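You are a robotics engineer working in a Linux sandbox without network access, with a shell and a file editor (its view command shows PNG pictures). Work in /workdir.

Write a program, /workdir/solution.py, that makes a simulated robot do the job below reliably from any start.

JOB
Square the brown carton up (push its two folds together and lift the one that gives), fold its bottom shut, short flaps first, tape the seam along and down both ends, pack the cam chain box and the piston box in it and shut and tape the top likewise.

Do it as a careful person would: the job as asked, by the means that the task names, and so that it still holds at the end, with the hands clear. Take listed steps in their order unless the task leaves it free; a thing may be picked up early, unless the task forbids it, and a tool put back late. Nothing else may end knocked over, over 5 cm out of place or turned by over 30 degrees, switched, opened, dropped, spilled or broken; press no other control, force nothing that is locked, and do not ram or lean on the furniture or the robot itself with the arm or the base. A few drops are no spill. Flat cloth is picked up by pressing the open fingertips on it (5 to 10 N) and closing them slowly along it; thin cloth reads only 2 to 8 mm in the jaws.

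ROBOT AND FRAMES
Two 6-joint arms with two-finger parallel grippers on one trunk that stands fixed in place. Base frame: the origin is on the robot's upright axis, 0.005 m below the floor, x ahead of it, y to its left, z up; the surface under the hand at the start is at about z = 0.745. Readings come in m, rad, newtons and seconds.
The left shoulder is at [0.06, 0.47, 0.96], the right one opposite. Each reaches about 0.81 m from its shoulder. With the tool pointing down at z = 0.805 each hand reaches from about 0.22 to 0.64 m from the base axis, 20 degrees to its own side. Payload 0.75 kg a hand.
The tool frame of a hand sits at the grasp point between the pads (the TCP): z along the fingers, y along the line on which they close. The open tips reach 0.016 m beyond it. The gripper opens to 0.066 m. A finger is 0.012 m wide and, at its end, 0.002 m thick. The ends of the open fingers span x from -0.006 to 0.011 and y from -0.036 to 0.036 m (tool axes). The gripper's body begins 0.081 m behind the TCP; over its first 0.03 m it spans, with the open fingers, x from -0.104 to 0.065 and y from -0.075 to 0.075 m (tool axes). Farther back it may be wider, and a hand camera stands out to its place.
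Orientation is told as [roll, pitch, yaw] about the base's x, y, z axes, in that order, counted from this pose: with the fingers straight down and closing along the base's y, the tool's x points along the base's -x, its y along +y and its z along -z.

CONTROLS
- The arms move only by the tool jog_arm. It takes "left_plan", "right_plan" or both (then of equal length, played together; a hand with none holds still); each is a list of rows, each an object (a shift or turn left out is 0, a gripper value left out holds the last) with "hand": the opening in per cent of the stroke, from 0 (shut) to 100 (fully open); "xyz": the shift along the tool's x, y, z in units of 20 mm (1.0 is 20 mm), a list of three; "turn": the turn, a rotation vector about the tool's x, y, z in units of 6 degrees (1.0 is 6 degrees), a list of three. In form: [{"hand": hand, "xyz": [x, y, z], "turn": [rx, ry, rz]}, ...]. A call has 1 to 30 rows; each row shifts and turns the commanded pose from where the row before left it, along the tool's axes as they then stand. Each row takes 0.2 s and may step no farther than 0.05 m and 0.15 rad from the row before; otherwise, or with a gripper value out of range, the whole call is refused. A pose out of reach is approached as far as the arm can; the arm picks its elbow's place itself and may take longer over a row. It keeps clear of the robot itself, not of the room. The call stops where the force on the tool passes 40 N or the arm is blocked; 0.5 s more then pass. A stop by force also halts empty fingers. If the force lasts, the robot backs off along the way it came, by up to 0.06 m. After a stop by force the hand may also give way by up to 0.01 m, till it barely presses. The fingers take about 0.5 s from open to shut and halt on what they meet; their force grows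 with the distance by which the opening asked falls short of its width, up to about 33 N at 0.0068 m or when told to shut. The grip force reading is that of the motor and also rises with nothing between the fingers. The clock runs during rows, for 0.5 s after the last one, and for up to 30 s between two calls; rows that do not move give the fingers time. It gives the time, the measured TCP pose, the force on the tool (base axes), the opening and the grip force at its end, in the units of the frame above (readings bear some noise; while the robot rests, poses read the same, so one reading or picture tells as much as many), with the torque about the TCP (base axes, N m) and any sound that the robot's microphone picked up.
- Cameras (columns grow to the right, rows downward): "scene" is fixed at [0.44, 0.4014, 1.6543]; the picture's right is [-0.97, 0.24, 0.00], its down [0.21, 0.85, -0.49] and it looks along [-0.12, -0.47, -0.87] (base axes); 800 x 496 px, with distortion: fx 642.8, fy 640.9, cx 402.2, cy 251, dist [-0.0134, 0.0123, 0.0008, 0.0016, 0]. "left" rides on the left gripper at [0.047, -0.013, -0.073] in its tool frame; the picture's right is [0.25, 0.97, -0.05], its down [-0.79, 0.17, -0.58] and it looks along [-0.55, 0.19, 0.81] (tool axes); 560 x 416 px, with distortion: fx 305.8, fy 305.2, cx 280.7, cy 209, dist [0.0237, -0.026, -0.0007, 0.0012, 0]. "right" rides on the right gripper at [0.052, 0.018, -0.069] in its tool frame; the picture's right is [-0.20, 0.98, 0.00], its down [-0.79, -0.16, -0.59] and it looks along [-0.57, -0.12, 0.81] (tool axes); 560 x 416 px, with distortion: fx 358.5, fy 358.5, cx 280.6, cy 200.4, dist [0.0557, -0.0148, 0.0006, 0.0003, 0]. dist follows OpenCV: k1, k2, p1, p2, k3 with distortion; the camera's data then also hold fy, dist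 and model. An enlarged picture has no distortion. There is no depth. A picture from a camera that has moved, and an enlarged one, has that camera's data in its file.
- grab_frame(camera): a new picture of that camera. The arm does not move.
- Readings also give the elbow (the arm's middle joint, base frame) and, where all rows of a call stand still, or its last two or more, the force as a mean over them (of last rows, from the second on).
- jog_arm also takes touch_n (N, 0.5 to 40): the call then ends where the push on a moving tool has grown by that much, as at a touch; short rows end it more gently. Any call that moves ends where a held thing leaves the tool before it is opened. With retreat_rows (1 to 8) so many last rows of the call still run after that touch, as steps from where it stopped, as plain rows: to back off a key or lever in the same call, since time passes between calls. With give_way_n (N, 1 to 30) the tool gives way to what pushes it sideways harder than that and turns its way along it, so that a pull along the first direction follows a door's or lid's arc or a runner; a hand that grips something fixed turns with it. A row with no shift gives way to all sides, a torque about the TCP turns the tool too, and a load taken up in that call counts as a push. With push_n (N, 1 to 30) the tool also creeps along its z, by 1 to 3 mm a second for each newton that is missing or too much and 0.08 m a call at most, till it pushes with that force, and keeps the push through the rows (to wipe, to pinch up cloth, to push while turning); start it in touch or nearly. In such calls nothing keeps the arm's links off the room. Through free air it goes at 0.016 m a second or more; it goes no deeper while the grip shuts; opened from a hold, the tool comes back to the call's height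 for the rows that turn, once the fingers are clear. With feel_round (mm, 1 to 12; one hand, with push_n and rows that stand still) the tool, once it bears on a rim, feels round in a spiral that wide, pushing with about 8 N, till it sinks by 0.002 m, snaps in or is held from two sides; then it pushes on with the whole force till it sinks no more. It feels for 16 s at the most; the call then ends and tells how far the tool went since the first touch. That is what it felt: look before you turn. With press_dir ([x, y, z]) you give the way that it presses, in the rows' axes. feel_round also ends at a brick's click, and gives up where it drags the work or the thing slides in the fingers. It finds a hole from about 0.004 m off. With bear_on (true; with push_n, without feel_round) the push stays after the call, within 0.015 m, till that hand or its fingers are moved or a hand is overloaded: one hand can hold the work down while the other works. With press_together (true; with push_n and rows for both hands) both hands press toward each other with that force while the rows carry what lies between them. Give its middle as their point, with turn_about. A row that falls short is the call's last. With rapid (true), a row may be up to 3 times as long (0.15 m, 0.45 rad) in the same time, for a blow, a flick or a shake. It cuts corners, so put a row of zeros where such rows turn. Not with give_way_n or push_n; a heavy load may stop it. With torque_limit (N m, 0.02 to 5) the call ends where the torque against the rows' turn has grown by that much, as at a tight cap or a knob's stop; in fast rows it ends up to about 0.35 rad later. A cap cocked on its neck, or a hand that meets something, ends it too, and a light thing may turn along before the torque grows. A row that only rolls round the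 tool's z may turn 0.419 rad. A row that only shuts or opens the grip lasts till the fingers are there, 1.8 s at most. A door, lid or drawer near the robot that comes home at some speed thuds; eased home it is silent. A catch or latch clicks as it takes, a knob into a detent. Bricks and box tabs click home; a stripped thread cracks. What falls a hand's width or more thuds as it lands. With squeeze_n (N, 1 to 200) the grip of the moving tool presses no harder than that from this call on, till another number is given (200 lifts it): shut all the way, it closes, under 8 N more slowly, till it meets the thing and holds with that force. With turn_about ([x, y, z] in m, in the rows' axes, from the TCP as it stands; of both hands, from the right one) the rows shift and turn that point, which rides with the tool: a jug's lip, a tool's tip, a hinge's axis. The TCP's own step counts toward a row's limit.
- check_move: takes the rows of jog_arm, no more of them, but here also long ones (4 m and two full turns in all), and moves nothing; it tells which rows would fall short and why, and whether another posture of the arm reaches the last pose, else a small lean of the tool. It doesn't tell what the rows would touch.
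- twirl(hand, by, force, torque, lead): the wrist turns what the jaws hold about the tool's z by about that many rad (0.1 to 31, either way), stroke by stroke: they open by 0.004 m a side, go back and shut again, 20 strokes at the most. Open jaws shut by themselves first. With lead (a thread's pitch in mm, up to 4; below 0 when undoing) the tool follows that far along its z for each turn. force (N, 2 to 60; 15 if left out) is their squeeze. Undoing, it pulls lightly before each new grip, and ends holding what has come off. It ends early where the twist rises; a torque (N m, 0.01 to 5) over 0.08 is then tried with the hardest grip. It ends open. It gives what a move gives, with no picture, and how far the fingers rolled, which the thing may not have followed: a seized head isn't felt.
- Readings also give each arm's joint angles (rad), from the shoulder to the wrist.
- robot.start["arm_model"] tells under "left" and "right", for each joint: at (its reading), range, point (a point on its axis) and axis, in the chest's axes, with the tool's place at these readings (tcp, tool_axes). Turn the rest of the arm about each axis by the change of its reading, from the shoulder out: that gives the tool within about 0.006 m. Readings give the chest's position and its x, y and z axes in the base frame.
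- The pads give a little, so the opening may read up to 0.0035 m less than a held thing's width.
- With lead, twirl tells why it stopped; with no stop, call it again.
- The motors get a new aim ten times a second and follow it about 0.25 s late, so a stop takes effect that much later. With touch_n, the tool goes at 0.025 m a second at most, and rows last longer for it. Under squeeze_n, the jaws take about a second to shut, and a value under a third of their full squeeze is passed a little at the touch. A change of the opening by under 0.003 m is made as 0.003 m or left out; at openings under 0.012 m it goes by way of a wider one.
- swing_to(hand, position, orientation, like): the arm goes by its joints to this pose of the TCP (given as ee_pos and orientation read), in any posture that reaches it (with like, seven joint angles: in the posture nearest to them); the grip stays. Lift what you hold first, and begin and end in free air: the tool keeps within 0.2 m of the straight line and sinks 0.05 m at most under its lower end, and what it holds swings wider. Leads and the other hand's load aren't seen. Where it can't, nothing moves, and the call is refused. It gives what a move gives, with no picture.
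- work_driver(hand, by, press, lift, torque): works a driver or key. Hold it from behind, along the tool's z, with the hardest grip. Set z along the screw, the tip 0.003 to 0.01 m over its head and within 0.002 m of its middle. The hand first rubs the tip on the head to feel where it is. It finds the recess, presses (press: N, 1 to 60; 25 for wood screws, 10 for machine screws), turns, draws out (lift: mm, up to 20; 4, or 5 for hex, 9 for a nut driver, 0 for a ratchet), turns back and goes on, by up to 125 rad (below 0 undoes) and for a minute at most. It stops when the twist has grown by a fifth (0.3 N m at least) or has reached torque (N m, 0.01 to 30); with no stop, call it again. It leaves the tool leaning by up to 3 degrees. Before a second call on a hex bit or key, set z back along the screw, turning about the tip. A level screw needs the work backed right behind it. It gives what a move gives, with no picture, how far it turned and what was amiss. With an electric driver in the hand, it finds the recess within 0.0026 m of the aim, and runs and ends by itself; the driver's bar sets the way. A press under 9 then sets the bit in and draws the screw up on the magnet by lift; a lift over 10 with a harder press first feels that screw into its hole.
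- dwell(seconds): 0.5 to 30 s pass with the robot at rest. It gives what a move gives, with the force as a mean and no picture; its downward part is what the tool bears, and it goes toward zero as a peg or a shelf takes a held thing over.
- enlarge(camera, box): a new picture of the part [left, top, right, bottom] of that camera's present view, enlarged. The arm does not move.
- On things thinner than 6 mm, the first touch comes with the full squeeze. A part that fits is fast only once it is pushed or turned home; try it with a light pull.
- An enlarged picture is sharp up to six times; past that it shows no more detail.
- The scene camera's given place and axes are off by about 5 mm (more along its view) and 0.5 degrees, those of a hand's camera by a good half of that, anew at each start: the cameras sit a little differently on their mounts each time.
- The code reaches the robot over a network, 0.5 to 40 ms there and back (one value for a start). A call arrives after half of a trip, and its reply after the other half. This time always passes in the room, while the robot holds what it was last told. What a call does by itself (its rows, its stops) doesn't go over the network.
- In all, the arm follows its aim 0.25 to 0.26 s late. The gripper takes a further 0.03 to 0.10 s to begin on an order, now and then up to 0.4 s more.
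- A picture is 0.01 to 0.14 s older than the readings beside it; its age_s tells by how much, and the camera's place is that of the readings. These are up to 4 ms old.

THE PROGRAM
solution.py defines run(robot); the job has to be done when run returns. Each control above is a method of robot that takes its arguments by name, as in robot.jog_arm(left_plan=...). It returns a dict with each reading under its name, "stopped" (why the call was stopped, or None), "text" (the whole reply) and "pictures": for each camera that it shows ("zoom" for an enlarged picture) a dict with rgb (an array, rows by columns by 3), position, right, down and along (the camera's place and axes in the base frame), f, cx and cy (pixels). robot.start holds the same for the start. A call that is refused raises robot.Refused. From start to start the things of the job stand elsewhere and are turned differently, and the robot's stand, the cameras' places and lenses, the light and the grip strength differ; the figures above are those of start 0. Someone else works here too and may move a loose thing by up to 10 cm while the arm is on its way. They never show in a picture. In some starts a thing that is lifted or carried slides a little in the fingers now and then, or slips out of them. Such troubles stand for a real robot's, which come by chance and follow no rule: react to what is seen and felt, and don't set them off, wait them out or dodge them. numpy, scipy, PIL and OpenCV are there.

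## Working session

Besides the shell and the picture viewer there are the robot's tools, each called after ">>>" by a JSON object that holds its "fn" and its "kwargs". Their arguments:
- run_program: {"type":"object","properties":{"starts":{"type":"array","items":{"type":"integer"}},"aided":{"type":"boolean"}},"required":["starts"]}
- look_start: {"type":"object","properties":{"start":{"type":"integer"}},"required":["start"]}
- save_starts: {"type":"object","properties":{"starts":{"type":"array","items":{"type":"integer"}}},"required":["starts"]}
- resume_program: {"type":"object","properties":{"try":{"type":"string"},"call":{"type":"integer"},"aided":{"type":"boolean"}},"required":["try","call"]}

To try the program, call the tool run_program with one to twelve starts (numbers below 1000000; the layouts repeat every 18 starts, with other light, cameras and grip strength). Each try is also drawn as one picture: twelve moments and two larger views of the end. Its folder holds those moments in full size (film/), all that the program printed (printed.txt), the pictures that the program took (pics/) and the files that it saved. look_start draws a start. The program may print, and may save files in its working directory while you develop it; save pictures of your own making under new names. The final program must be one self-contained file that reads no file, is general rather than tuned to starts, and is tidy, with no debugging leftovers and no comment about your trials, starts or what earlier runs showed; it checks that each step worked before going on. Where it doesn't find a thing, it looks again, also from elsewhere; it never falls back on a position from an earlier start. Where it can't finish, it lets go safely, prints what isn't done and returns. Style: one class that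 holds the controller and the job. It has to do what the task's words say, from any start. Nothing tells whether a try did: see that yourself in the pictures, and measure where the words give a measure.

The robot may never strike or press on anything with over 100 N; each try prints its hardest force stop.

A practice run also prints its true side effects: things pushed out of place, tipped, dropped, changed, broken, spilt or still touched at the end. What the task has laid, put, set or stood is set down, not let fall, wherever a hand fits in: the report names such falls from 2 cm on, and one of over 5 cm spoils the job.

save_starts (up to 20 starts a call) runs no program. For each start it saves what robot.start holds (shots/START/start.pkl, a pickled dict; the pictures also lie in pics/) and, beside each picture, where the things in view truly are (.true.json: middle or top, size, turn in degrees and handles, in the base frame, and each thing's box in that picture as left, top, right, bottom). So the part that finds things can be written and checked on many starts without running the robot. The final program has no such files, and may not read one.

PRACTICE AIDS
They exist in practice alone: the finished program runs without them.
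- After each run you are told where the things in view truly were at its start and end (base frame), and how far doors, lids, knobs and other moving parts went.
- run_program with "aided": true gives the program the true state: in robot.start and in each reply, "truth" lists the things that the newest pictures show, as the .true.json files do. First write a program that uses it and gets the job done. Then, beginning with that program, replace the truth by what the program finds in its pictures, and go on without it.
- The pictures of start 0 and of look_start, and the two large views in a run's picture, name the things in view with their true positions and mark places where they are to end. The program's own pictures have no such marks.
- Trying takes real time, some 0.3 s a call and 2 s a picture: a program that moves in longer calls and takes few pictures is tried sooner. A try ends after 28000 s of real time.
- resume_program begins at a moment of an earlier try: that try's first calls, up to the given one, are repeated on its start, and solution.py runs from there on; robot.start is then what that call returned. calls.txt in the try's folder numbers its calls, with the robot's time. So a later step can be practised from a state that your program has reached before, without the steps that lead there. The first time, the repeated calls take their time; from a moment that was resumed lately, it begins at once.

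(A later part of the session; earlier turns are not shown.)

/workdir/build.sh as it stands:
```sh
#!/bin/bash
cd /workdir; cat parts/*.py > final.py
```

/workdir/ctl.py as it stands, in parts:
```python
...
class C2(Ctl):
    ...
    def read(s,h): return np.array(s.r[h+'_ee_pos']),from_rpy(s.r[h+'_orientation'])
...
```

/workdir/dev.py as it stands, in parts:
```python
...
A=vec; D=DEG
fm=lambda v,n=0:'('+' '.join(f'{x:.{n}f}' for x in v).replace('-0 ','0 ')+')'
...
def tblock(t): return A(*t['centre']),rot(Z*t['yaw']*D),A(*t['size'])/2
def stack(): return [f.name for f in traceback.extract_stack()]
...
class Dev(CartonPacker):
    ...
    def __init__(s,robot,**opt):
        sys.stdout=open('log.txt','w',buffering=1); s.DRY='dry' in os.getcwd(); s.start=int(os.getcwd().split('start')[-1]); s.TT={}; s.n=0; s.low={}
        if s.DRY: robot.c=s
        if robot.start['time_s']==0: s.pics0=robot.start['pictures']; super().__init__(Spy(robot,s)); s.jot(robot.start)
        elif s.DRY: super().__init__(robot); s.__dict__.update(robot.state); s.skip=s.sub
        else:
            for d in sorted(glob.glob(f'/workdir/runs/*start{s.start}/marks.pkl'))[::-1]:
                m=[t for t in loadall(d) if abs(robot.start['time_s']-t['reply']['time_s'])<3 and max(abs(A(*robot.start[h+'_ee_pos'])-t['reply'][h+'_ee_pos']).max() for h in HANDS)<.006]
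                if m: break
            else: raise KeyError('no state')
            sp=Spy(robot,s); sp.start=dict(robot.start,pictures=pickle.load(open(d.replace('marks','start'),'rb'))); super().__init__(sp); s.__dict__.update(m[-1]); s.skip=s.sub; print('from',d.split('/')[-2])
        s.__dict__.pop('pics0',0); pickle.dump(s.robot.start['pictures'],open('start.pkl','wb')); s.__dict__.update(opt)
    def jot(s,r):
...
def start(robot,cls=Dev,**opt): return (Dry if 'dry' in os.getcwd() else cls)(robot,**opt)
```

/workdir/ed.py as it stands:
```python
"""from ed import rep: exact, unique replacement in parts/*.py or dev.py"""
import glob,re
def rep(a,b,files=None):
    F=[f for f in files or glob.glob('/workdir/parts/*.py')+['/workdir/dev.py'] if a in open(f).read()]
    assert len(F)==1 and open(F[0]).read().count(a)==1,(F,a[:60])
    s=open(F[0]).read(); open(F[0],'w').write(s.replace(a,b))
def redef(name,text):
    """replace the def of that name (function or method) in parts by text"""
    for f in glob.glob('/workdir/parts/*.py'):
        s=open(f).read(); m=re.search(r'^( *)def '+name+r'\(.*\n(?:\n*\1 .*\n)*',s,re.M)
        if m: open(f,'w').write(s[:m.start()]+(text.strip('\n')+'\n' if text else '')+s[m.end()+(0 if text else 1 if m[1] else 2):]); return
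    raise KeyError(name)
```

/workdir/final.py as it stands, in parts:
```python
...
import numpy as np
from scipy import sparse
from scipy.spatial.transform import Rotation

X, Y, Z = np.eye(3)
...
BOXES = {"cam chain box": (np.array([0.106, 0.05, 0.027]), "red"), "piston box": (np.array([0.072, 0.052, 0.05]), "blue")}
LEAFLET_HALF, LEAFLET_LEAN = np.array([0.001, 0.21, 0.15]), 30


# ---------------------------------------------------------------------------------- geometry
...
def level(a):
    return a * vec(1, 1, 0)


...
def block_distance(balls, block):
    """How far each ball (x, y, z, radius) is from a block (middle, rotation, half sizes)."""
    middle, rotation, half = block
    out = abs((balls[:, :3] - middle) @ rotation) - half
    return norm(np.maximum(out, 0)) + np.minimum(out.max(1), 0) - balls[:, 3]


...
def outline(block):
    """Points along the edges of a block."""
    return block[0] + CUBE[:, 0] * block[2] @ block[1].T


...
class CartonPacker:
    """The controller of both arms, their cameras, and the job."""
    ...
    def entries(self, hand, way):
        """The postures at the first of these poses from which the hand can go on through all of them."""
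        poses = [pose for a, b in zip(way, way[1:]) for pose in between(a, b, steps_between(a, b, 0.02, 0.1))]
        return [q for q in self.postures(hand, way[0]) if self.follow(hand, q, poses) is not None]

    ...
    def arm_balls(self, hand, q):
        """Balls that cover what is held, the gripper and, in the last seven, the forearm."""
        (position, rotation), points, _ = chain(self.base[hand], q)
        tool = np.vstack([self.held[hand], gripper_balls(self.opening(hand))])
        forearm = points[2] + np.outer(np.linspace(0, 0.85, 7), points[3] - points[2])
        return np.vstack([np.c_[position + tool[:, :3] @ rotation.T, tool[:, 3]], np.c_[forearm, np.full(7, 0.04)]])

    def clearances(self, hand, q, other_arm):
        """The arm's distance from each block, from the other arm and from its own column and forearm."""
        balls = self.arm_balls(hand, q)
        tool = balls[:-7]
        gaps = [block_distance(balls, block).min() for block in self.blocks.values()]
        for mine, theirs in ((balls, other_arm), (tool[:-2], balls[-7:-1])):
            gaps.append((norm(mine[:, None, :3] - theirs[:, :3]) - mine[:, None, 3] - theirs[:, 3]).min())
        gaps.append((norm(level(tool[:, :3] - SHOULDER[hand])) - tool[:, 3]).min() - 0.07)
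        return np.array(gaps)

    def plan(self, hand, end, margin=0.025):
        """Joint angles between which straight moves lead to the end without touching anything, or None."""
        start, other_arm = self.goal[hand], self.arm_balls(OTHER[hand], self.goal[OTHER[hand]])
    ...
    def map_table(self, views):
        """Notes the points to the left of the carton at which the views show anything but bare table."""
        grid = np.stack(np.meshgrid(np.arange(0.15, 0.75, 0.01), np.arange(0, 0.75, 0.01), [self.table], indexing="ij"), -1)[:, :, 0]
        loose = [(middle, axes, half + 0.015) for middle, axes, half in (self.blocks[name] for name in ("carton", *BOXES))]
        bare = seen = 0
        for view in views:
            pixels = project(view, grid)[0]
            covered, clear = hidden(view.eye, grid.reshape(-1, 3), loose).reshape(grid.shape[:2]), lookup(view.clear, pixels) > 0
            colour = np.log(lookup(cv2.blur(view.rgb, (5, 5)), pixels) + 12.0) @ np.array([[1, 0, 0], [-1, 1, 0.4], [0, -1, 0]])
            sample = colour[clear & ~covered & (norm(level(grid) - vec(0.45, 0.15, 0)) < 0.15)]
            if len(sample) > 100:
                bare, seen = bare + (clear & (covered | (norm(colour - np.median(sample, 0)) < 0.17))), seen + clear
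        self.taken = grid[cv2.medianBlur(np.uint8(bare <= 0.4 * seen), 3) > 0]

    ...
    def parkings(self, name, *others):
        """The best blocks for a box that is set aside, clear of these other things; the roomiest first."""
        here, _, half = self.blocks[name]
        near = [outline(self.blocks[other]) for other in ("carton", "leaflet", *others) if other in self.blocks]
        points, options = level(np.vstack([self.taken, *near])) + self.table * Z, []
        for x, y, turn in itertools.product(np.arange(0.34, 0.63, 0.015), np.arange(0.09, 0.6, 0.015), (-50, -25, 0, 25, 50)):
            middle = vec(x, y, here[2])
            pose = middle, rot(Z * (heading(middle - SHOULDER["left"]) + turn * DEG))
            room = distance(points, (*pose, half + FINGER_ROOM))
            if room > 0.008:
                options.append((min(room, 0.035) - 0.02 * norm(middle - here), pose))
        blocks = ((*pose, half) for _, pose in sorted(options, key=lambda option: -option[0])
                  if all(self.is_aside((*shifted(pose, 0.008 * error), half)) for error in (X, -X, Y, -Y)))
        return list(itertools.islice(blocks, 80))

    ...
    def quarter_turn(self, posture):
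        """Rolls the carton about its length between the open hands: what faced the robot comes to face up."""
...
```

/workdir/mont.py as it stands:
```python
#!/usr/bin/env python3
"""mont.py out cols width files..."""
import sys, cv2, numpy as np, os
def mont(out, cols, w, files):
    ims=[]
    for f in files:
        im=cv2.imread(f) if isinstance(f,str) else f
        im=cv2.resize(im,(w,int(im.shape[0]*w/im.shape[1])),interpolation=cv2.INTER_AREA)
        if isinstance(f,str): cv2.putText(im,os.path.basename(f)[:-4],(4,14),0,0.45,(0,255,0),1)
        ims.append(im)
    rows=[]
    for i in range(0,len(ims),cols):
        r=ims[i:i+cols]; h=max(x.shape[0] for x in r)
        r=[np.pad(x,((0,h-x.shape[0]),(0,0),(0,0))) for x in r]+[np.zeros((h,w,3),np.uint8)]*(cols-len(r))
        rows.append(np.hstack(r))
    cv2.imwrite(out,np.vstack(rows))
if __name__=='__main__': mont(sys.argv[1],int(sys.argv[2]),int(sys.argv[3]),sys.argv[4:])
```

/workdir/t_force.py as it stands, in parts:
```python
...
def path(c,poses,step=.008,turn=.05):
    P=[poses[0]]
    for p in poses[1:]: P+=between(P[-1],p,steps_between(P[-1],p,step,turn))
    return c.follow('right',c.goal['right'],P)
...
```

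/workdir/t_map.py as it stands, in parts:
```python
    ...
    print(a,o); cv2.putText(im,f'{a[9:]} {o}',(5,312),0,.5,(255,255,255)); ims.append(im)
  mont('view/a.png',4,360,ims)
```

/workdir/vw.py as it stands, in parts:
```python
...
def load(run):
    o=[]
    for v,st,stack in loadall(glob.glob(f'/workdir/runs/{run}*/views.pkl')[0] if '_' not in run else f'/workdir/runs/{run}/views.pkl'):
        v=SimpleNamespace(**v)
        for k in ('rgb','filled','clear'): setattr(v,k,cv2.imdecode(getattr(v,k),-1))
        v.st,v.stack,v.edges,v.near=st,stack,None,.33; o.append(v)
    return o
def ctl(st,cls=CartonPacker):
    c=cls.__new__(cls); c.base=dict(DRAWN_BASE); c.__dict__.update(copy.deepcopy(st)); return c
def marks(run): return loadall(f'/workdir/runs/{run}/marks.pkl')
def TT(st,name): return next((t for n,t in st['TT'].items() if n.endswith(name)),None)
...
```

View /workdir/runs/097_start98/film.png

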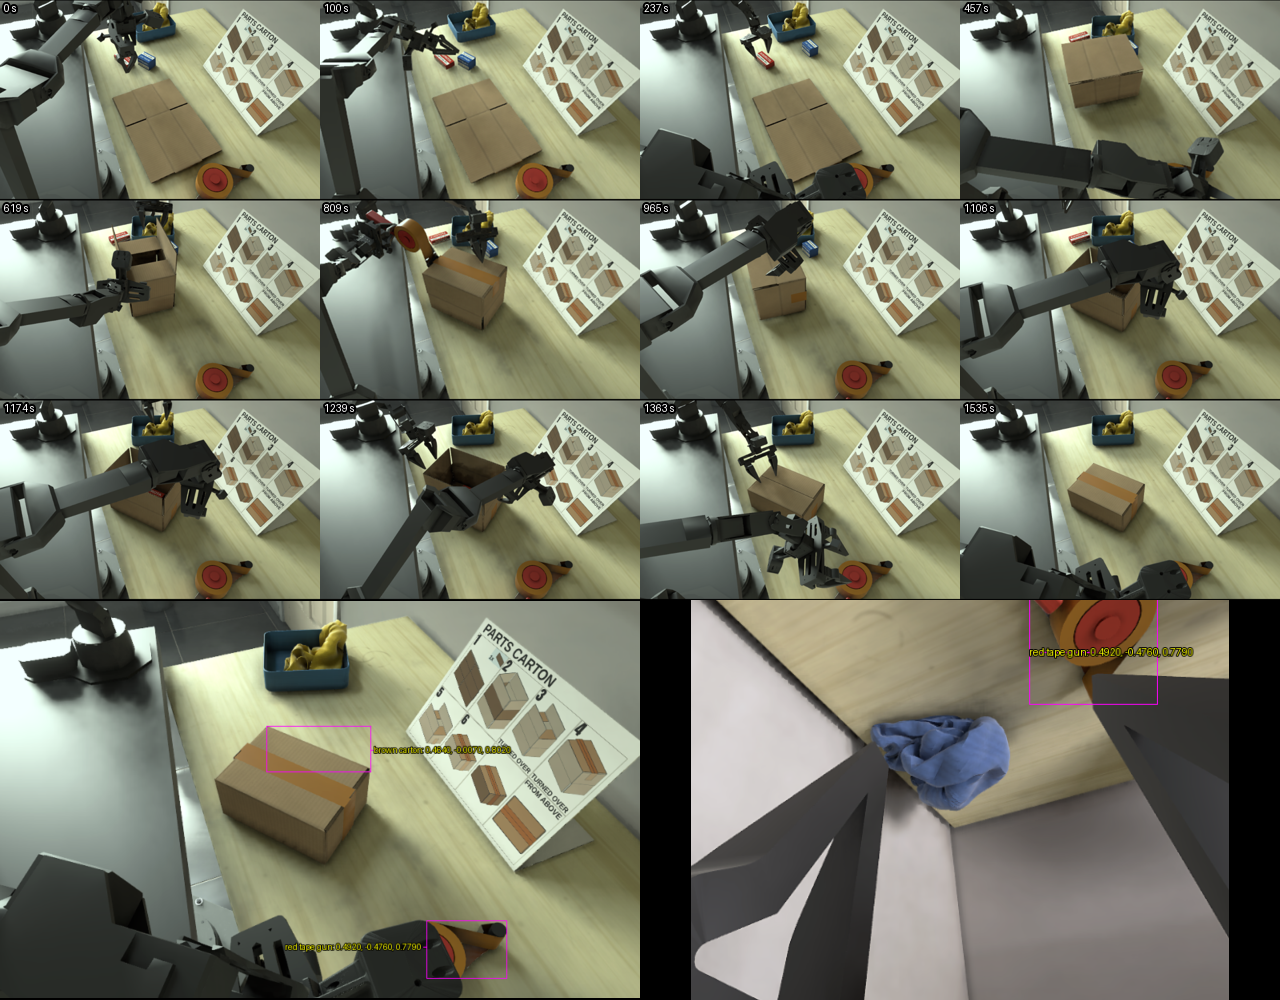

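```bash
cd /workdir && ls runs/097_start98/pics | grep png | head -90 | tr '\n' ' '; awk '$2>180 && $2<470' runs/097_start98/calls.txt | awk '{printf "%s:%s:%s ", $1,$2,substr($4,1,3)}'; cat vw.py
```

```text
000_left.png 000_right.png 000_scene.png 001_scene.png 010_left.png 014_left.png 018_left.png 023_left.png 027_left.png 031_left.png 036_left.png 040_left.png 046_left.png 051_left.png 052_scene.png 059_right.png 063_right.png 068_right.png 073_right.png 077_right.png 081_right.png 086_right.png 092_right.png 097_right.png 098_scene.png 102_scene.png 109_left.png 112_left.png 113_scene.png 117_left.png 118_scene.png 139_left.png 142_left.png 143_scene.png 147_left.png 148_scene.png 170_left.png 171_right.png 172_scene.png 184_left.png 187_right.png 188_scene.png 193_left.png 194_right.png 195_scene.png 205_left.png 209_right.png 210_scene.png 215_left.png 216_right.png 217_scene.png 255_left.png 259_right.png 260_scene.png 272_left.png 273_right.png 274_scene.png 293_left.png 297_right.png 298_scene.png 309_left.png 310_right.png 311_scene.png 318_left.png 322_right.png 323_scene.png 330_left.png 331_right.png 332_scene.png 339_left.png 342_right.png 343_scene.png 349_left.png 350_right.png 351_scene.png 359_left.png 362_right.png 363_scene.png 372_left.png 373_right.png 374_scene.png 387_right.png 388_left.png 389_scene.png 392_right.png 395_right.png 396_scene.png 400_right.png 401_scene.png 410_right.png 85:185.7:jog 86:186.7:dwe 87:186.7:gra 88:188.9:jog 89:189.9:dwe 90:189.9:gra 91:189.9:gra 92:194.5:jog 93:196.2:jog 94:197.3:jog 95:197.4:gra 96:197.4:gra 97:198.4:jog 98:199.2:jog 99:199.9:jog 100:200.7:jog 101:203.4:jog 102:205.0:jog 103:208.9:jog 104:209.9:jog 105:210.6:jog 106:211.3:jog 107:212.2:jog 108:212.9:jog 109:213.6:jog 110:214.3:jog 111:216.3:jog 112:218.0:jog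 113:225.1:jog 114:226.2:dwe 115:226.2:gra 116:228.3:jog 117:229.3:dwe 118:229.4:gra 119:229.4:gra 120:233.9:jog 121:235.7:jog 122:237.0:jog 123:237.0:gra 124:237.0:gra 125:238.1:jog 126:238.8:jog 127:239.5:jog 128:242.2:jog 129:243.8:jog 130:247.9:jog 131:248.9:jog 132:249.6:jog 133:250.3:jog 134:251.1:jog 135:251.8:jog 136:252.5:jog 137:253.3:jog 138:255.2:jog 139:256.9:jog 140:263.5:jog 141:265.6:jog 142:270.6:jog 143:272.7:jog 144:272.7:gra 145:272.7:gra 146:272.8:gra 147:275.3:jog 148:276.0:jog 149:276.8:jog 150:277.5:jog 151:278.2:jog 152:278.9:jog 153:285.6:jog 154:287.4:jog 155:289.9:jog 156:292.0:jog 157:292.1:gra 158:296.2:jog 159:298.4:jog 160:298.4:gra 161:298.4:gra 162:302.2:jog 163:304.3:jog 164:307.3:jog 165:309.4:jog 166:309.4:gra 167:309.4:gra 168:309.5:gra 169:312.0:jog 170:312.8:jog 171:313.5:jog 172:314.2:jog 173:314.9:jog 174:315.7:jog 175:319.8:jog 176:322.8:jog 177:324.9:jog 178:324.9:gra 179:328.1:jog 180:330.2:jog 181:330.2:gra 182:330.3:gra 183:334.3:jog 184:336.5:jog 185:340.2:jog 186:342.3:jog 187:342.4:gra 188:342.4:gra 189:342.4:gra 190:345.4:jog 191:346.1:jog 192:346.8:jog 193:347.5:jog 194:348.3:jog 195:349.0:jog 196:349.7:jog 197:350.6:jog 198:352.1:jog 199:353.3:jog 200:354.5:jog 201:355.4:jog 202:356.5:jog 203:357.5:jog 204:358.2:jog 205:358.9:jog 206:359.9:jog 207:360.8:jog 208:361.7:jog 209:362.9:jog 210:364.0:jog 211:365.5:jog 212:367.1:jog 213:368.6:jog 214:373.7:jog 215:375.1:jog 216:379.4:jog 217:381.4:jog 218:383.1:jog 219:386.6:jog 220:390.2:dwe 221:393.7:jog 222:395.7:jog 223:398.1:jog 224:400.6:jog 225:400.6:gra 226:402.6:jog 227:404.7:jog 228:404.8:gra 229:404.8:gra 230:412.3:jog 231:414.1:swi 232:418.9:jog 233:420.6:jog 234:423.8:jog 235:425.4:swi 236:427.1:swi 237:430.2:jog 238:430.9:swi 239:432.7:jog 240:432.7:gra 241:432.7:gra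 242:432.8:gra 243:434.7:jog 244:435.4:swi 245:436.1:swi 246:437.6:dwe 247:438.4:swi 248:439.1:swi 249:440.1:jog 250:441.0:jog 251:441.9:jog 252:446.4:jog 253:448.2:swi 254:451.6:jog 255:454.7:jog 256:456.5:swi 257:459.6:jog 258:465.4:jog 259:466.4:dwe 260:466.4:gra """recorded views: load(run) -> list of (view, state, stack); ctl(state) -> controller"""
import os; os.system('/workdir/build.sh')
from dev import *
from mont import mont
def load(run):
    o=[]
    for v,st,stack in loadall(glob.glob(f'/workdir/runs/{run}*/views.pkl')[0] if '_' not in run else f'/workdir/runs/{run}/views.pkl'):
        v=SimpleNamespace(**v)
        for k in ('rgb','filled','clear'): setattr(v,k,cv2.imdecode(getattr(v,k),-1))
        v.st,v.stack,v.edges,v.near=st,stack,None,.33; o.append(v)
    return o
def ctl(st,cls=CartonPacker):
    c=cls.__new__(cls); c.base=dict(DRAWN_BASE); c.__dict__.update(copy.deepcopy(st)); return c
def marks(run): return loadall(f'/workdir/runs/{run}/marks.pkl')
def TT(st,name): return next((t for n,t in st['TT'].items() if n.endswith(name)),None)
def bgr(v,mask=True):
    im=v.rgb[...,::-1].copy()
    if mask: cv2.drawContours(im,cv2.findContours(v.clear,cv2.RETR_LIST,1)[0],-1,(255,0,255),1)
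    return im
def dots(im,v,P,col=(0,255,0),k=1,o=0):
    for p in ((project(v,P)[0]-o+.5)*k-.5).round().astype(int):
        if 0<=p[0]<im.shape[1] and 0<=p[1]<im.shape[0]: im[p[1],p[0]]=col
    return im
def ortho(v,o,a,b,w,h,res):
    xs,ys=np.meshgrid(np.arange(-w,w,res),np.arange(-h,h,res)); px=project(v,o+xs[...,None]*a+ys[...,None]*b)[0].astype('f4')
    im=cv2.remap(v.rgb[...,::-1],px[...,0],px[...,1],cv2.INTER_CUBIC)
    for t in np.arange(-.3,.3,.01):
        n=round(t*100); L=10 if n%5==0 else 4
        cv2.line(im,(round((t+w)/res),0),(round((t+w)/res),L),(0,255,0)); cv2.line(im,(0,round((t+h)/res)),(L,round((t+h)/res)),(0,255,0))
        if n%5==0: cv2.putText(im,str(n),(round((t+w)/res),22),0,.35,(0,255,0)); cv2.putText(im,str(n),(12,round((t+h)/res)),0,.35,(0,255,0))
    return im
def surveyed(run):
    V=[v for v in load(run) if 'survey' in v.stack]; st=marks(run)[0]; c=ctl(st)
    for v in V: c.locate(v)
    return V,st,c
def draw(v,shape=None,edges=True):
    im=bgr(v,False)
    if edges: im[edge_distances(v).min(0)==0]=(255,255,0)
    if shape is not None:
        sh,way,w,sl=sighted(v,shape); e=project(v,shape[0][sh,:2])[0]; near,cl=support(v,e[:,0],way,2.2*sl); e[:,0]=2*e[:,0]-e[:,1]
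        for (a,b),n,c in zip(e,near,cl):
            if c: cv2.line(im,(a*16).astype(int),(b*16).astype(int),(0,255,0) if n>0 else (0,0,255),1,8,4)
    return im
def groups(run):
    """consecutive views taken in the same innermost job method"""
    G=[]
    for v in load(run):
        key=tuple(n for n in v.stack if n not in('f','view_from','snap','close_up','look','<listcomp>','attempt','run','<lambda>'))
        if G and G[-1][0]==key and G[-1][1][-1].camera!='scene': G[-1][1].append(v)
        else: G.append((key,[v]))
    return G
def crop(im,v,p,r):
    u,d=project(v,p); w=int(r*v.focal[0]/d); return cv2.getRectSubPix(im,(2*w,int(1.5*w)),tuple(map(float,u)))
def stock(run):
    """calibrated survey of a run: controller, above, aslant, points (cached)"""
    V=[v for v in load(run) if 'survey' in v.stack]; V=V[:[v.camera for v in V].index('scene')+1]; c=ctl(V[-1].st,Dev); c.DRY=False; c.line=''
    top=[v for v in V if 'overview' in v.stack or v.camera=='scene']; rest=[v for v in V if not any(v is t for t in top)]; f=f'/tmp/cal_{run}.pkl'
    if not os.path.exists(f): P=c.calibrate(top+rest); pickle.dump((P,c.offset,c.base,c.mount,[(v.eye,v.axes) for v in V]),open(f,'wb'))
    P,c.offset,c.base,c.mount,E=pickle.load(open(f,'rb'))
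    for v,e in zip(V,E): v.eye,v.axes=e
    return c,top,rest,P
```

```bash
cd /workdir && python3 - <<'E'
from vw import *
d='runs/097_start98/pics/'
N='172_scene 195_scene 217_scene 260_scene 255_left 274_scene 272_left 298_scene 293_left'.split()
ims=[]
for n in N:
    im=cv2.imread(d+n+'.png')
    if 'scene' in n: im=cv2.resize(im[0:280,150:600],None,fx=1.5,fy=1.5)
    cv2.putText(im,n,(5,25),0,.8,(0,255,255),2); ims.append(im)
mont('view/a.png',3,520,ims)
E
```

```text
(no output)
```

View /workdir/view/a.png

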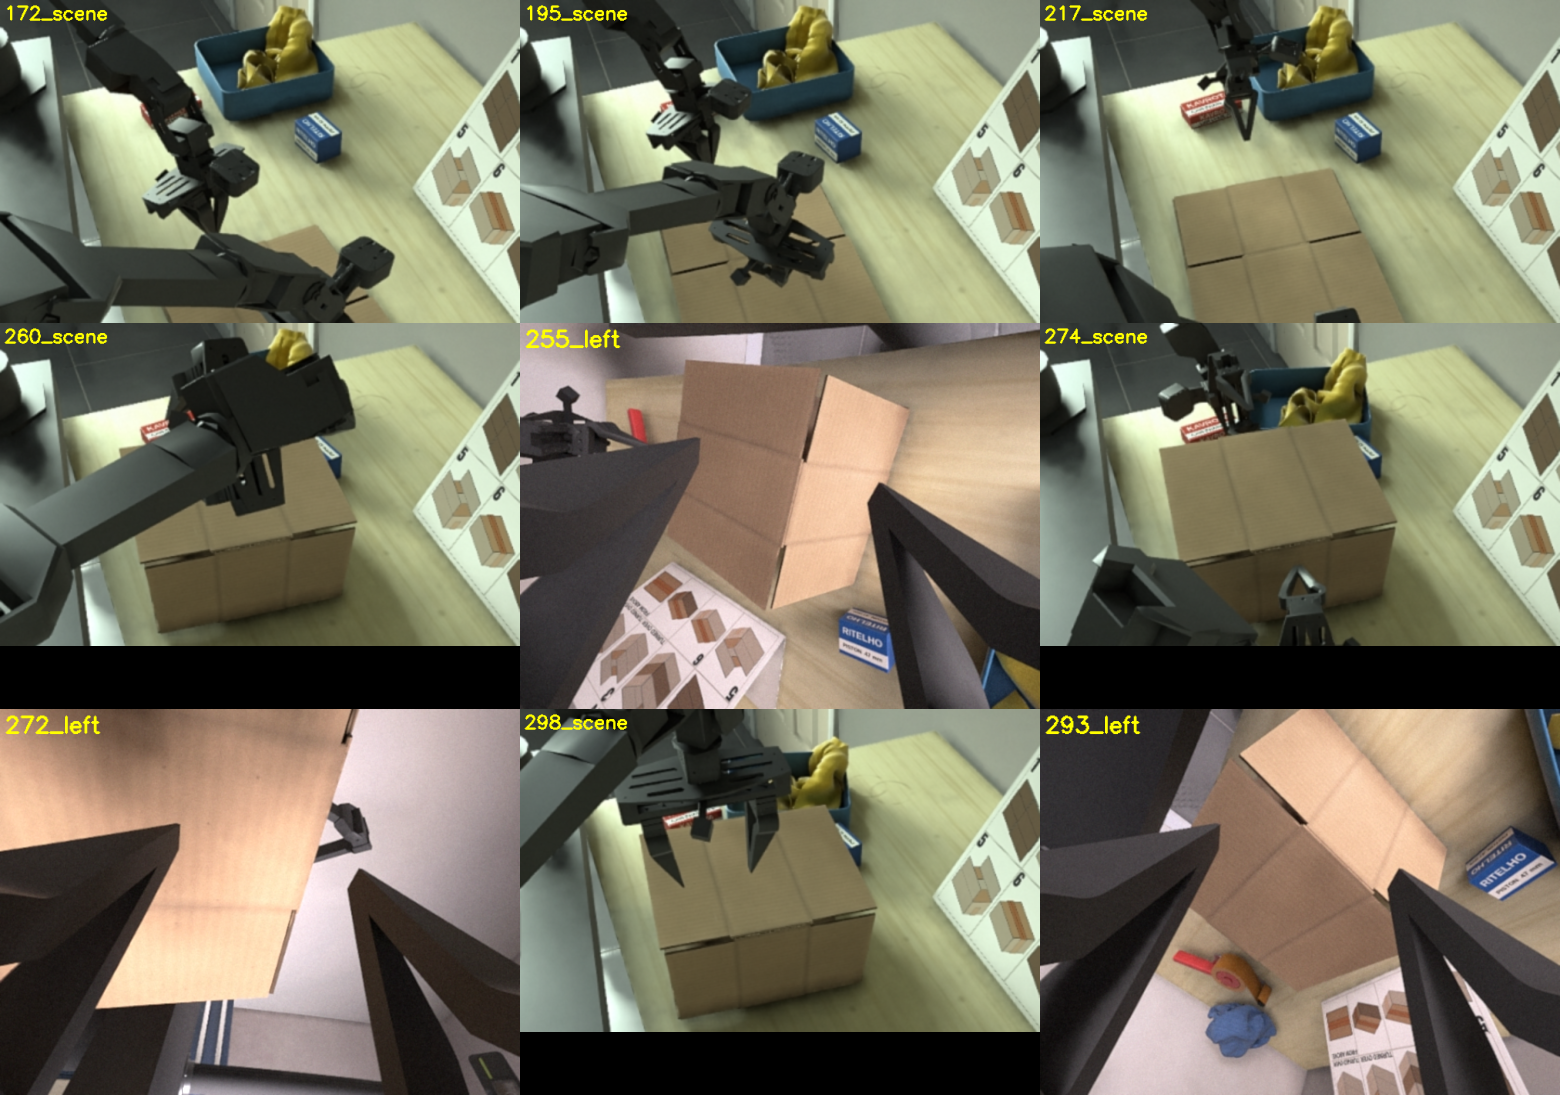

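```bash
cd /workdir && python3 - <<'E'
from vw import *
import collections
L=collections.defaultdict(list)
for f in sorted(glob.glob('runs/0[89]*_start*/marks.pkl')):
    n=int(f.split('start')[1].split('/')[0])
    try: st=pickle.load(open(f,'rb'))
    except Exception: continue
    t=TT(st,'tub'); w=TT(st,'towel')
    if t and st['reply']['time_s']<200: L[n%18].append((f.split('/')[1],t,w,st))
for k in sorted(L):
    r,t,w,st=L[k][-1]
    b=tblock(t); P=outline(b)
    print(k,r,len(L[k]),fm(A(*t['centre'])*1e3),t['yaw'],fm(A(*t['size'])*1e3),'ymin',round(P[:,1].min(),3),'xmin',round(P[:,0].min(),3),'towel',w and fm(A(*w['centre'])*1e3)+fm(A(*w['size'])*1e3),'tab',round(st['table'],3),'bx',round(st['bench_x'],3))
E
```

```text
Traceback (most recent call last):
  File "<stdin>", line 13, in <module>
KeyError: 'size'
```

```bash
cd /workdir && cat > t_tub.py <<'E'
from vw import *
import collections
L=collections.defaultdict(list)
for f in sorted(glob.glob('runs/0[89]*_start*/marks.pkl')):
    n=int(f.split('start')[1].split('/')[0])
    try: st=pickle.load(open(f,'rb'))
    except Exception: continue
    t=TT(st,'tub'); w=TT(st,'towel')
    if t and st['reply']['time_s']<200: L[n%18].append((f.split('/')[1],t,w,st))
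if __name__=='__main__':
  for k in sorted(L):
    r,t,w,st=L[k][-1]
    b=tblock(t); P=outline(b)
    print(k,r,len(L[k]),fm(A(*t['centre'])*1e3),t['yaw'],fm(A(*t['size'])*1e3),'ymin',fm(P[P[:,1].argmin()][:2]*1e3),'xmin',fm(P[P[:,0].argmin()][:2]*1e3),'tab',round(st['table'],3),'bx',round(st['bench_x'],3))
  print(w); print([x[0] for x in L[8]])
E
python3 t_tub.py
```

```text
0 093_start72 2 (650 373 777) -100.0 (216 208 63) ymin (734 249) xmin (529 285) tab 0.745 bx 0.34
1 093_start73 2 (709 214 779) -98.0 (214 203 64) ymin (795 94) xmin (594 122) tab 0.748 bx 0.395
2 093_start74 5 (569 419 768) -93.0 (196 218 56) ymin (673 315) xmin (455 327) tab 0.739 bx 0.375
3 086_start39 1 (674 423 762) -95.0 (200 238 61) ymin (784 313) xmin (547 334) tab 0.736 bx 0.395
4 093_start76 3 (701 351 771) -100.0 (198 223 59) ymin (794 234) xmin (574 273) tab 0.741 bx 0.385
5 093_start77 4 (617 413 768) -91.0 (199 226 57) ymin (728 312) xmin (502 315) tab 0.741 bx 0.395
6 093_start78 3 (514 451 771) -85.0 (195 204 57) ymin (421 345) xmin (404 539) tab 0.743 bx 0.395
7 093_start79 3 (695 201 774) -105.0 (194 214 60) ymin (773 80) xmin (567 135) tab 0.747 bx 0.395
8 087_start62 4 (558 457 782) -85.0 (199 221 65) ymin (457 348) xmin (439 546) tab 0.749 bx 0.395
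9 087_start63 3 (586 443 772) -88.0 (216 232 60) ymin (474 331) xmin (466 547) tab 0.741 bx 0.395
10 087_start64 4 (650 420 766) -103.0 (191 233 60) ymin (742 301) xmin (515 353) tab 0.736 bx 0.34
11 093_start83 3 (433 574 765) -75.0 (211 226 59) ymin (351 443) xmin (297 647) tab 0.734 bx 0.395
12 093_start84 2 (629 498 773) -91.0 (194 234 55) ymin (744 399) xmin (510 403) tab 0.74 bx 0.395
13 087_start67 4 (598 447 774) -90.0 (203 230 60) ymin (483 346) xmin (483 538) tab 0.743 bx 0.395
14 086_start50 1 (640 424 775) -94.0 (188 224 56) ymin (745 322) xmin (522 338) tab 0.747 bx 0.395
16 093_start70 4 (673 398 777) -100.0 (211 208 56) ymin (757 276) xmin (552 312) tab 0.748 bx 0.395
17 093_start71 2 (756 303 761) -103.0 (193 224 62) ymin (843 184) xmin (625 234) tab 0.729 bx 0.395
None
['080_start8', '084_start26', '086_start8', '087_start62']
```

```bash
cd /workdir && cat dry.py; cat t_map.py
cat > solution.py <<'E'
import sys; sys.path.insert(0,'/workdir')
from dev import *
class T(Dev):
    def plan(s,h,end,**k):
        r=super().plan(h,end,**k); t=s.T('tub')
        if r and h=='left' and t and s.bench_x:
            b=tblock(t); b=(b[0]+s.gauge,*b[1:]); P=[s.goal[h],*r]
            g=[(lambda d:(d.min(),d.argmin(),i,round(k,2)))(block_distance(s.arm_balls(h,a+(c-a)*k),b)) for i,(a,c) in enumerate(zip(P,P[1:])) for k in np.linspace(0,1,40)]
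            if min(g)[0]<.03: print('TUB',min(g),[fm(q/D) for q in P],stack()[-4:-2],fm(b[0]*1e3))
        return r
def run(robot): start(robot,T,stop='up1').run()
E
```

```text
"""python3 dry.py RUN[:CALL] | stN ... : kinematic dry run of solution.py (reach, path and clearance only) from a mark (default: the first)."""
import sys,os,runpy,shutil
sys.path.insert(0,'/workdir'); os.system('/workdir/build.sh')
from dev import *
out=sys.stdout; PICS=pickle.load(open('/workdir/shots/0/start.pkl','rb'))['pictures']
def dry(state,tag):
    st=state['reply']
    class Robot:
        Refused=ZeroDivisionError; start=dict(st,pictures=PICS); t=st['time_s']; op={h:st[h+'_opening'] for h in HANDS}
        def __getattr__(s,name):
            def f(**kw):
                r=dict(st); s.t+=1; r['time_s']=s.t; r['stopped']=None; r['text']=''; c=s.c; r['pictures']=dict(PICS,zoom=None)
                for h in HANDS:
                    q=c.goal[h]-c.offset[h]; p,R=forward(DRAWN_BASE[h],q); r[h+'_ee_pos']=p.tolist(); r[h+'_orientation']=Rotation.from_matrix(R@TOOL_DOWN).as_euler('xyz').tolist()
                    r[h+'_joint angles']=np.insert(q*JOINT_SIGN[h],2,0).tolist()
                    for row in kw.get(h+'_plan',[]): s.op[h]=row.get('hand',s.op[h]/.00066)*.00066
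                    r[h+'_opening']=s.op[h]
                return r
            return f
    Robot.state=state; w=f'/tmp/dry_start{state["start"]}'; shutil.rmtree(w,ignore_errors=True); os.makedirs(w); os.chdir(w)
    try: runpy.run_path('/workdir/solution.py')['run'](Robot()); print(tag,'ok',';'.join(re.sub(r'@.*LOW','',l[5:]).strip() for l in open('log.txt') if 'LOW' in l),file=out)
    except Exception as e:
        e=e.__cause__ or e; print(tag,'FAILED',repr(e),[f'{f.name}:{f.lineno}' for f in traceback.extract_tb(e.__traceback__) if 'dev.py' not in f.filename],file=out)
    out.flush()
for a in sys.argv[1:]:
    if a[:2]=='st': dry(pickle.load(open(f'/tmp/st_{a[2:]}.pkl','rb')),a); continue
    run,_,call=a.partition(':')
    for d in sorted(glob.glob(f'/workdir/runs/{run}'+'*'*('_' not in run))):
        if not os.path.exists(d+'/marks.pkl'): continue
        M=loadall(d+'/marks.pkl')
        if call: t=[float(l.split()[1]) for l in open(d+'/calls.txt') if l.split()[0]==call][0]; M=[x for x in M if abs(x['reply']['time_s']-t)<.06]
        dry(M[0],d.split('/')[-1])
"""t_map.py RUN..: ortho picture of the table with the map (red = taken) and parking places"""
from vw import *
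def top(run):
    f=f'/tmp/top_{run}.pkl'
    if not os.path.exists(f):
        V=[]; g=open(f'/workdir/runs/{run}/views.pkl','rb')
        while True:
            v,st,stack=pickle.load(g)
            if 'survey' not in stack: break
            v=SimpleNamespace(**v)
            if 'overview' in stack or v.camera=='scene':
                for k in ('rgb','filled','clear'): setattr(v,k,cv2.imdecode(getattr(v,k),-1))
                V.append(v)
        st=pickle.load(open(f'/workdir/runs/{run}/marks.pkl','rb')); c=ctl(st)
        for v in V: c.locate(v)
        bench=np.array(list(itertools.product(np.linspace(0.35,0.8,10),np.linspace(-0.5,0.3,17),[0.8])))
        V=[v for v in V if v.camera!='scene']+[max([v for v in V if v.camera=='scene'],key=lambda view: lookup(view.clear,project(view,bench)[0]).sum())]
        pickle.dump((V,st),open(f,'wb'))
    return pickle.load(open(f,'rb'))
if __name__=='__main__':
  ims=[]
  for a in sys.argv[1:]:
    V,st=top(a); c=ctl(st,Dev); c.DRY=False; c.map_table(V); K=500
    gx,gy=np.meshgrid(.78-np.arange(320)/K,.78-np.arange(420)/K,indexing='ij'); P=np.stack([gx,gy,0*gx+c.table],-1); acc=n=0
    for v in V:
        p=project(v,P)[0]; w=(lookup(v.clear,p)>0)[...,None]*(1. if v.camera=='left' else .2); acc=acc+w*lookup(v.rgb,p); n=n+w
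    im=np.ascontiguousarray((acc/np.maximum(n,1e-3)).astype('u1')[...,::-1]); px=lambda P:np.c_[(.78-P[:,1])*K,(.78-P[:,0])*K].astype(int)
    def rect(b,col): cv2.polylines(im,[cv2.convexHull(px(placed(box_shape(b[2]),b)[0][:,0]))],True,col)
    for p in px(c.taken): cv2.circle(im,p,1,(0,0,255),-1)
    for b in c.work_room(): rect(b,(0,200,255))
    t=time.time(); o=''
    for n in list(BOXES)[::-1]:
        if not c.is_aside(c.blocks[n]):
            try: c.blocks[n]=b=c.parking(n); rect(b,(255,0,0)); o+=n[0]+fm(b[0][:2]*1e3)
            except RuntimeError as e: o+=' NO ROOM'
    print(a,o); cv2.putText(im,f'{a[9:]} {o}',(5,312),0,.5,(255,255,255)); ims.append(im)
  mont('view/a.png',4,360,ims)
```

>>> {"fn": "run_program", "kwargs": {"starts": [98], "aided": true}}

```text
start 98: the program ran to its end; ended at 442 s after 239 calls; force stops 0; side effects: none; picture: runs/098_start98/film.png
truly, at the start (base frame, m): brown carton middle [0.419, -0.091, 0.752], turned -81.0 degrees; cam chain box middle [0.359, 0.222, 0.763], turned -66.0 degrees; brown carton inside top [0.374, -0.098, 0.838], turned -81.0 degrees; piston box middle [0.459, 0.171, 0.774], turned 125.0 degrees; brown carton left bottom flap middle [0.324, -0.071, 0.758], turned to 0.0 degrees (shut 90.0, open 0.0); brown carton front bottom flap middle [0.326, -0.106, 0.752], turned to 0.0 degrees (shut 90.0, open 0.0); brown carton left wall middle [0.413, -0.056, 0.758], turned to 2.0 degrees (shut 90.0, open 0.0); brown carton back bottom flap middle [0.353, -0.274, 0.761], turned to 0.0 degrees (shut 90.0, open 0.0); brown carton back wall middle [0.445, -0.259, 0.761], turned to 178.0 degrees (shut 90.0, open 0.0); brown carton left top flap middle [0.502, -0.042,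 0.758], turned to 0.0 degrees (shut 90.0, open 0.0); brown carton right bottom flap middle [0.362, -0.308, 0.755], turned to -0.0 degrees (shut 90.0, open 0.0); brown carton right wall middle [0.451, -0.294, 0.755], turned to 2.0 degrees (shut 90.0, open 0.0); brown carton front top flap middle [0.511, -0.076, 0.752], turned to 0.0 degrees (shut 90.0, open 0.0); brown carton back top flap middle [0.538, -0.244, 0.761], turned to 0.0 degrees (shut 90.0, open 0.0); brown carton right top flap middle [0.54, -0.279, 0.755], turned to -0.0 degrees (shut 90.0, open 0.0)
truly, at the end (base frame, m): brown carton middle [0.328, 0.003, 0.886], turned -89.0 degrees; cam chain box middle [0.383, 0.409, 0.763], turned 14.0 degrees; brown carton inside top [0.415, 0.005, 0.931], turned -89.0 degrees; piston box middle [0.595, 0.234, 0.774], turned 106.0 degrees; brown carton left bottom flap middle [0.413, 0.126, 0.976], turned to 0.0 degrees (shut 90.0, open 0.0); brown carton right bottom flap middle [0.416, -0.118, 0.976], turned to -0.0 degrees (shut 90.0, open 0.0); brown carton front bottom flap middle [0.328, 0.003, 0.98], turned to 0.0 degrees (shut 90.0, open 0.0); brown carton left wall middle [0.413, 0.126, 0.886], turned to 89.7 degrees (shut 90.0, open 0.0); brown carton right wall middle [0.417, -0.118, 0.886], turned to 89.7 degrees (shut 90.0, open 0.0); brown carton back bottom flap middle [0.502, 0.005, 0.98], turned to 0.0 degrees (shut 90.0, open 0.0); brown carton back wall middle [0.502, 0.005, 0.886], turned to 90.3 degrees (shut 90.0, open 0.0); brown carton left top flap middle [0.413, 0.126, 0.796], turned to 0.0 degrees (shut 90.0, open 0.0); brown carton right top flap middle [0.416, -0.118, 0.796], turned to -0.0 degrees (shut 90.0, open 0.0); brown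 carton front top flap middle [0.328, 0.003, 0.792], turned to 0.1 degrees (shut 90.0, open 0.0); brown carton back top flap middle [0.502, 0.005, 0.792], turned to 0.0 degrees (shut 90.0, open 0.0)
truly, parts that move: brown carton left bottom flap turns from 90 (shut) to 0 (open) degrees: 0 at the start, 0 to 0 on the way, 0 at the end; brown carton front bottom flap turns from 90 (shut) to 0 (open) degrees: 0 at the start, 0 to 0 on the way, 0 at the end; brown carton left wall turns from 90 (shut) to 0 (open) degrees: 2 at the start, 2 to 130.9 on the way, 89.7 at the end; brown carton back bottom flap turns from 90 (shut) to 0 (open) degrees: 0 at the start, 0 to 0 on the way, 0 at the end; brown carton back wall turns from 90 (shut) to 0 (open) degrees: 178 at the start, 49.1 to 178 on the way, 90.3 at the end; brown carton left top flap turns from 90 (shut) to 0 (open) degrees: 0 at the start, 0 to 0 on the way, 0 at the end; brown carton right bottom flap turns from 90 (shut) to 0 (open) degrees: -0 at the start, -0 to -0 on the way, -0 at the end; brown carton right wall turns from 90 (shut) to 0 (open) degrees: 2 at the start, 2 to 130.9 on the way, 89.7 at the end
```

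```bash
cd /workdir && cut -c1-200 runs/098_start98/log.txt; cat > t_plan.py <<'E'
"""t_plan.py RUN_startN..: clearance of sampled plans (first clamp) from the true tub"""
from vw import *
class Got(Exception): pass
class P(CartonPacker):
    def travel(s,h,way,grip=None,wrist=0):
        options=[q for q in s.entries(h,way) if q[4]*wrist>=0]; options.sort(key=lambda q: abs(q-s.goal[h]).sum()+.3*abs(q[3:]).sum())
        if h=='left': raise Got(options)
        s.goal[h]=options[0]
for run in sys.argv[1:]:
    st=next(m for m in marks(run) if m['corner']>70 and not m['sub']); c=ctl(st,P); b=tblock(TT(st,'tub')); b=(b[0]+st['gauge'],*b[1:])
    try: c.quarter_turn('bottom up')
    except Got as e: O=e.args[0]
    print(run,fm(c.goal['left']/D),[fm(q/D) for q in O],dict(zip(c.blocks,(c.clearances('left',O[0],c.arm_balls('right',c.goal['right']))*1e3).round().tolist())))
    R=[]
    for seed in range(40):
        c.random=np.random.default_rng(seed); r=next(filter(None,(c.plan('left',q) for q in O)),None); Q=[c.goal['left'],*r]
        R.append((min((lambda d:(round(d.min()*1e3),int(d.argmin()),i,round(float(k),2)))(block_distance(c.arm_balls('left',a+(e-a)*k),b)) for i,(a,e) in enumerate(zip(Q,Q[1:])) for k in np.linspace(0,1,40)),[fm(q/D) for q in r]))
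    R.sort(); print([r[0][0] for r in R]); [print(r) for r in R[:4]]
E
python3 t_plan.py 098_start98
```

```text
MARK survey @178.7@ w2 b[0 0 0 0] t[0 0 0 0]  car72 car94(-4 -4 0 -1) gun91(-7 -4 0 -1) cam47 cam61 cam78(-1 -4 0 -1) pis38 pis47 pis39 pis41 pis39 pis39 pis30 pis26 pis28 pis43 pis78 pis81 pis36 pis3
MARK setting @220.0@   pis51 pis95 pis94 pis94(3 0 0 -1) pis92  
MARK setting @259.8@   cam47 cam61 cam85 cam85(3 1 0 -1) cam89  
MARK placing @303.5@   car93 car93(0 0 0 -1)  
MARK open_folds @346.4@ w95  car93  
TUB (np.float64(0.027582169322986613), np.int64(28), 0, np.float64(0.0)) ['(-17 27 117 -69 46 39)', '(-14 14 112 -70 45 38)', '(-33 -18 86 -39 58 -15)', '(-31 13 97 -38 56 -13)'] ['travel', '<genexpr>
MARK square @383.5@ w77  car96 car29 car38 car96 car96 car67(2 0 0 -1)(78 -1 1 1 1)  
TUB (np.float64(0.007024813766455952), np.int64(29), 0, np.float64(0.85)) ['(-14 5 90 -45 100 -4)', '(-11 38 122 75 -84 71)'] ['travel', '<genexpr>'] (554 453 782)
MARK up1 @442.0@ w90  car93 car91 car42(1 0 1 -0)(90 1 0 0 -0)  
098_start98 (-14 5 90 -45 100 -4) ['(-11 38 122 75 -84 71)'] {'deck': 94.0, 'table': 47.0, 'carton': 17.0, 'gun': 573.0, 'leaflet': 325.0, 'left clutter': -15.0, 'right clutter': 840.0, 'piston box': 116.0, 'cam chain box': 59.0}
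[7, 7, 7, 7, 7, 7, 7, 7, 7, 7, 7, 7, 7, 7, 7, 7, 7, 7, 7, 7, 7, 7, 7, 7, 7, 7, 7, 7, 7, 7, 7, 7, 7, 7, 7, 7, 7, 7, 7, 7]
((7, 29, 0, 0.85), ['(-11 38 122 75 -84 71)'])
((7, 29, 0, 0.85), ['(-11 38 122 75 -84 71)'])
((7, 29, 0, 0.85), ['(-11 38 122 75 -84 71)'])
((7, 29, 0, 0.85), ['(-11 38 122 75 -84 71)'])
```

```bash
cd /workdir && cat > tubmon.py <<'E'
import sys; sys.path.insert(0,'/workdir')
from dev import *
import dev
class M(Dry):
    def play(s,paths,grip=None):
        s.watch(paths.get('left',()),'tm'[s.inmove]); CartonPacker.play(s,paths,grip)
    def swing(s,h,q):
        if h=='left': s.watch(np.linspace(s.goal[h],q,15),'s')
        return super().swing(h,q)
    def watch(s,Q,tag):
        t=s.T('tub')
        if not t: return
        b=tblock(t); b=(b[0]+s.gauge,*b[1:])
        for q in Q: s.low[tag]=min(s.low.get(tag,9),block_distance(s.arm_balls('left',q),b).min()-.02)
dev.Dry=M
def run(robot): start(robot).run()
E
cp tubmon.py solution.py; time python3 dry.py 093_start72 093_start74 093_start78 087_start62 098_start98 087_start63 093_start83 087_start67 093_start79 087_start64 087_start69
```

```text
093_start72 ok up1  s:1
093_start74 ok side  m:2
093_start78 ok up1  t:4 m:4;side  m:-19;up2  m:-9
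087_start62 ok open_folds  m:-1;up1  t:-11;side  m:-18;up2  m:-6
098_start98 ok setting  m:-17;open_folds  m:-1;up1  t:-12;side  m:-19;up2  m:-6;packC  m:-12
087_start63 ok open_folds  m:-7;side  m:1
093_start83 ok up1  m:-17;packC  nolook.l:0
087_start67 ok 
093_start79 ok setting  m:-3;packP  m:-0
087_start64 ok 
087_start69 ok 
real	1m40.891s
user	1m39.409s
sys	0m0.170s
```

```bash
cd /workdir && python3 - <<'E'
from ed import *
rep('''from scipy import sparse
''','''from scipy import sparse
from scipy.spatial import KDTree
''')
rep('''        """The arm's distance from each block, from the other arm and from its own column and forearm."""''',
    '''        """The arm's distance from each block, from the other arm, from itself and, ball by ball, from the table's clutter."""''')
rep('''.min() - 0.07)
        return np.array(gaps)''','''.min() - 0.07)
        if self.taken is not None:
            beside, above = self.taken.query(level(tool[:, :3]))[0], np.maximum(tool[:, 2] - self.table - CLUTTER_HEIGHT, 0)
            gaps += list(np.hypot(beside, above) - tool[:, 3])
        return np.array(gaps)''')
rep('''        self.taken = grid[cv2.medianBlur(np.uint8(bare <= 0.4 * seen), 3) > 0]''','''        self.taken = KDTree(level(grid[cv2.medianBlur(np.uint8(bare <= 0.4 * seen), 3) > 0]))''')
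rep('''np.vstack([self.taken, *near])''','''np.vstack([self.taken.data, *near])''')
rep('''LEAFLET_HALF, LEAFLET_LEAN = np.array([0.001, 0.21, 0.15]), 30
''','''LEAFLET_HALF, LEAFLET_LEAN = np.array([0.001, 0.21, 0.15]), 30
CLUTTER_HEIGHT = 0.07  # of whatever else is seen to stand on the table
''')
E
./build.sh; sed -i 's/for p in px(c.taken)/for p in px(c.taken.data)/' t_map.py
python3 - <<'E'
import re
s=open('/workdir/dev.py').read()
if 'KDTree' not in s:
    s=s.replace("        s.__dict__.pop('pics0',0);","        if isinstance(s.taken,np.ndarray): s.taken=KDTree(level(s.taken))\n        s.__dict__.pop('pics0',0);")
    open('/workdir/dev.py','w').write(s)
s=open('/workdir/vw.py').read()
if 'KDTree' not in s:
    s=s.replace("c.__dict__.update(copy.deepcopy(st)); return c","c.__dict__.update(copy.deepcopy(st))\n    if isinstance(c.taken,np.ndarray): c.taken=KDTree(level(c.taken))\n    return c")
    open('/workdir/vw.py','w').write(s)
E
python3 t_plan.py 098_start98; (time python3 dry.py 093_start72 093_start74 093_start78 087_start62 098_start98 087_start63 093_start83 087_start67 093_start79) > /tmp/d1.txt 2>&1 & python3 dry.py 087_start64 087_start69 093_start70 093_start71 093_start73 093_start75 093_start76 093_start77 093_start84 086_start50; wait; cat /tmp/d1.txt
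```

```text
098_start98 (-14 5 90 -45 100 -4) ['(-11 38 122 75 -84 71)'] {'deck': 94.0, 'table': 47.0, 'carton': 17.0, 'gun': 573.0, 'leaflet': 325.0, 'left clutter': -15.0, 'right clutter': 840.0, 'piston box': 116.0, 'cam chain box': 59.0}
[26, 27, 29, 31, 32, 34, 34, 34, 35, 36, 37, 37, 37, 37, 38, 39, 39, 39, 39, 39, 39, 39, 40, 40, 40, 40, 40, 40, 40, 40, 40, 41, 41, 41, 41, 41, 41, 42, 42, 43]
((26, 29, 1, 0.49), ['(-3 29 119 74 -85 72)', '(-11 38 122 75 -84 71)'])
((27, 29, 0, 0.87), ['(-10 31 128 73 -86 70)', '(-11 38 122 75 -84 71)'])
((29, 29, 1, 0.31), ['(-6 31 120 74 -86 73)', '(-11 38 122 75 -84 71)'])
((31, 29, 1, 0.49), ['(-8 31 118 74 -84 76)', '(-11 38 122 75 -84 71)'])
087_start64 ok 
087_start69 ok 
093_start70 ok 
093_start71 ok 
093_start73 ok setting  m:-14;packP  m:-11
093_start75 ok 
093_start76 ok 
093_start77 ok setting  m:-8;packC  m:-2
093_start84 ok 
086_start50 ok 
093_start72 ok up1  s:1
093_start74 ok side  m:2
093_start78 ok up1  m:4;side  m:-19;up2  m:-9
087_start62 ok open_folds  m:-1;side  m:-18;up2  m:-6
098_start98 ok setting  m:-17;open_folds  m:-1;side  m:-19;up2  m:-6;packC  m:-12
087_start63 ok open_folds  m:-7;side  m:1
093_start83 ok up1  m:-17;packC  nolook.l:0
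087_start67 ok 
093_start79 ok setting  m:-3;packP  m:-0

real	1m26.855s
user	1m25.068s
sys	0m0.140s
```

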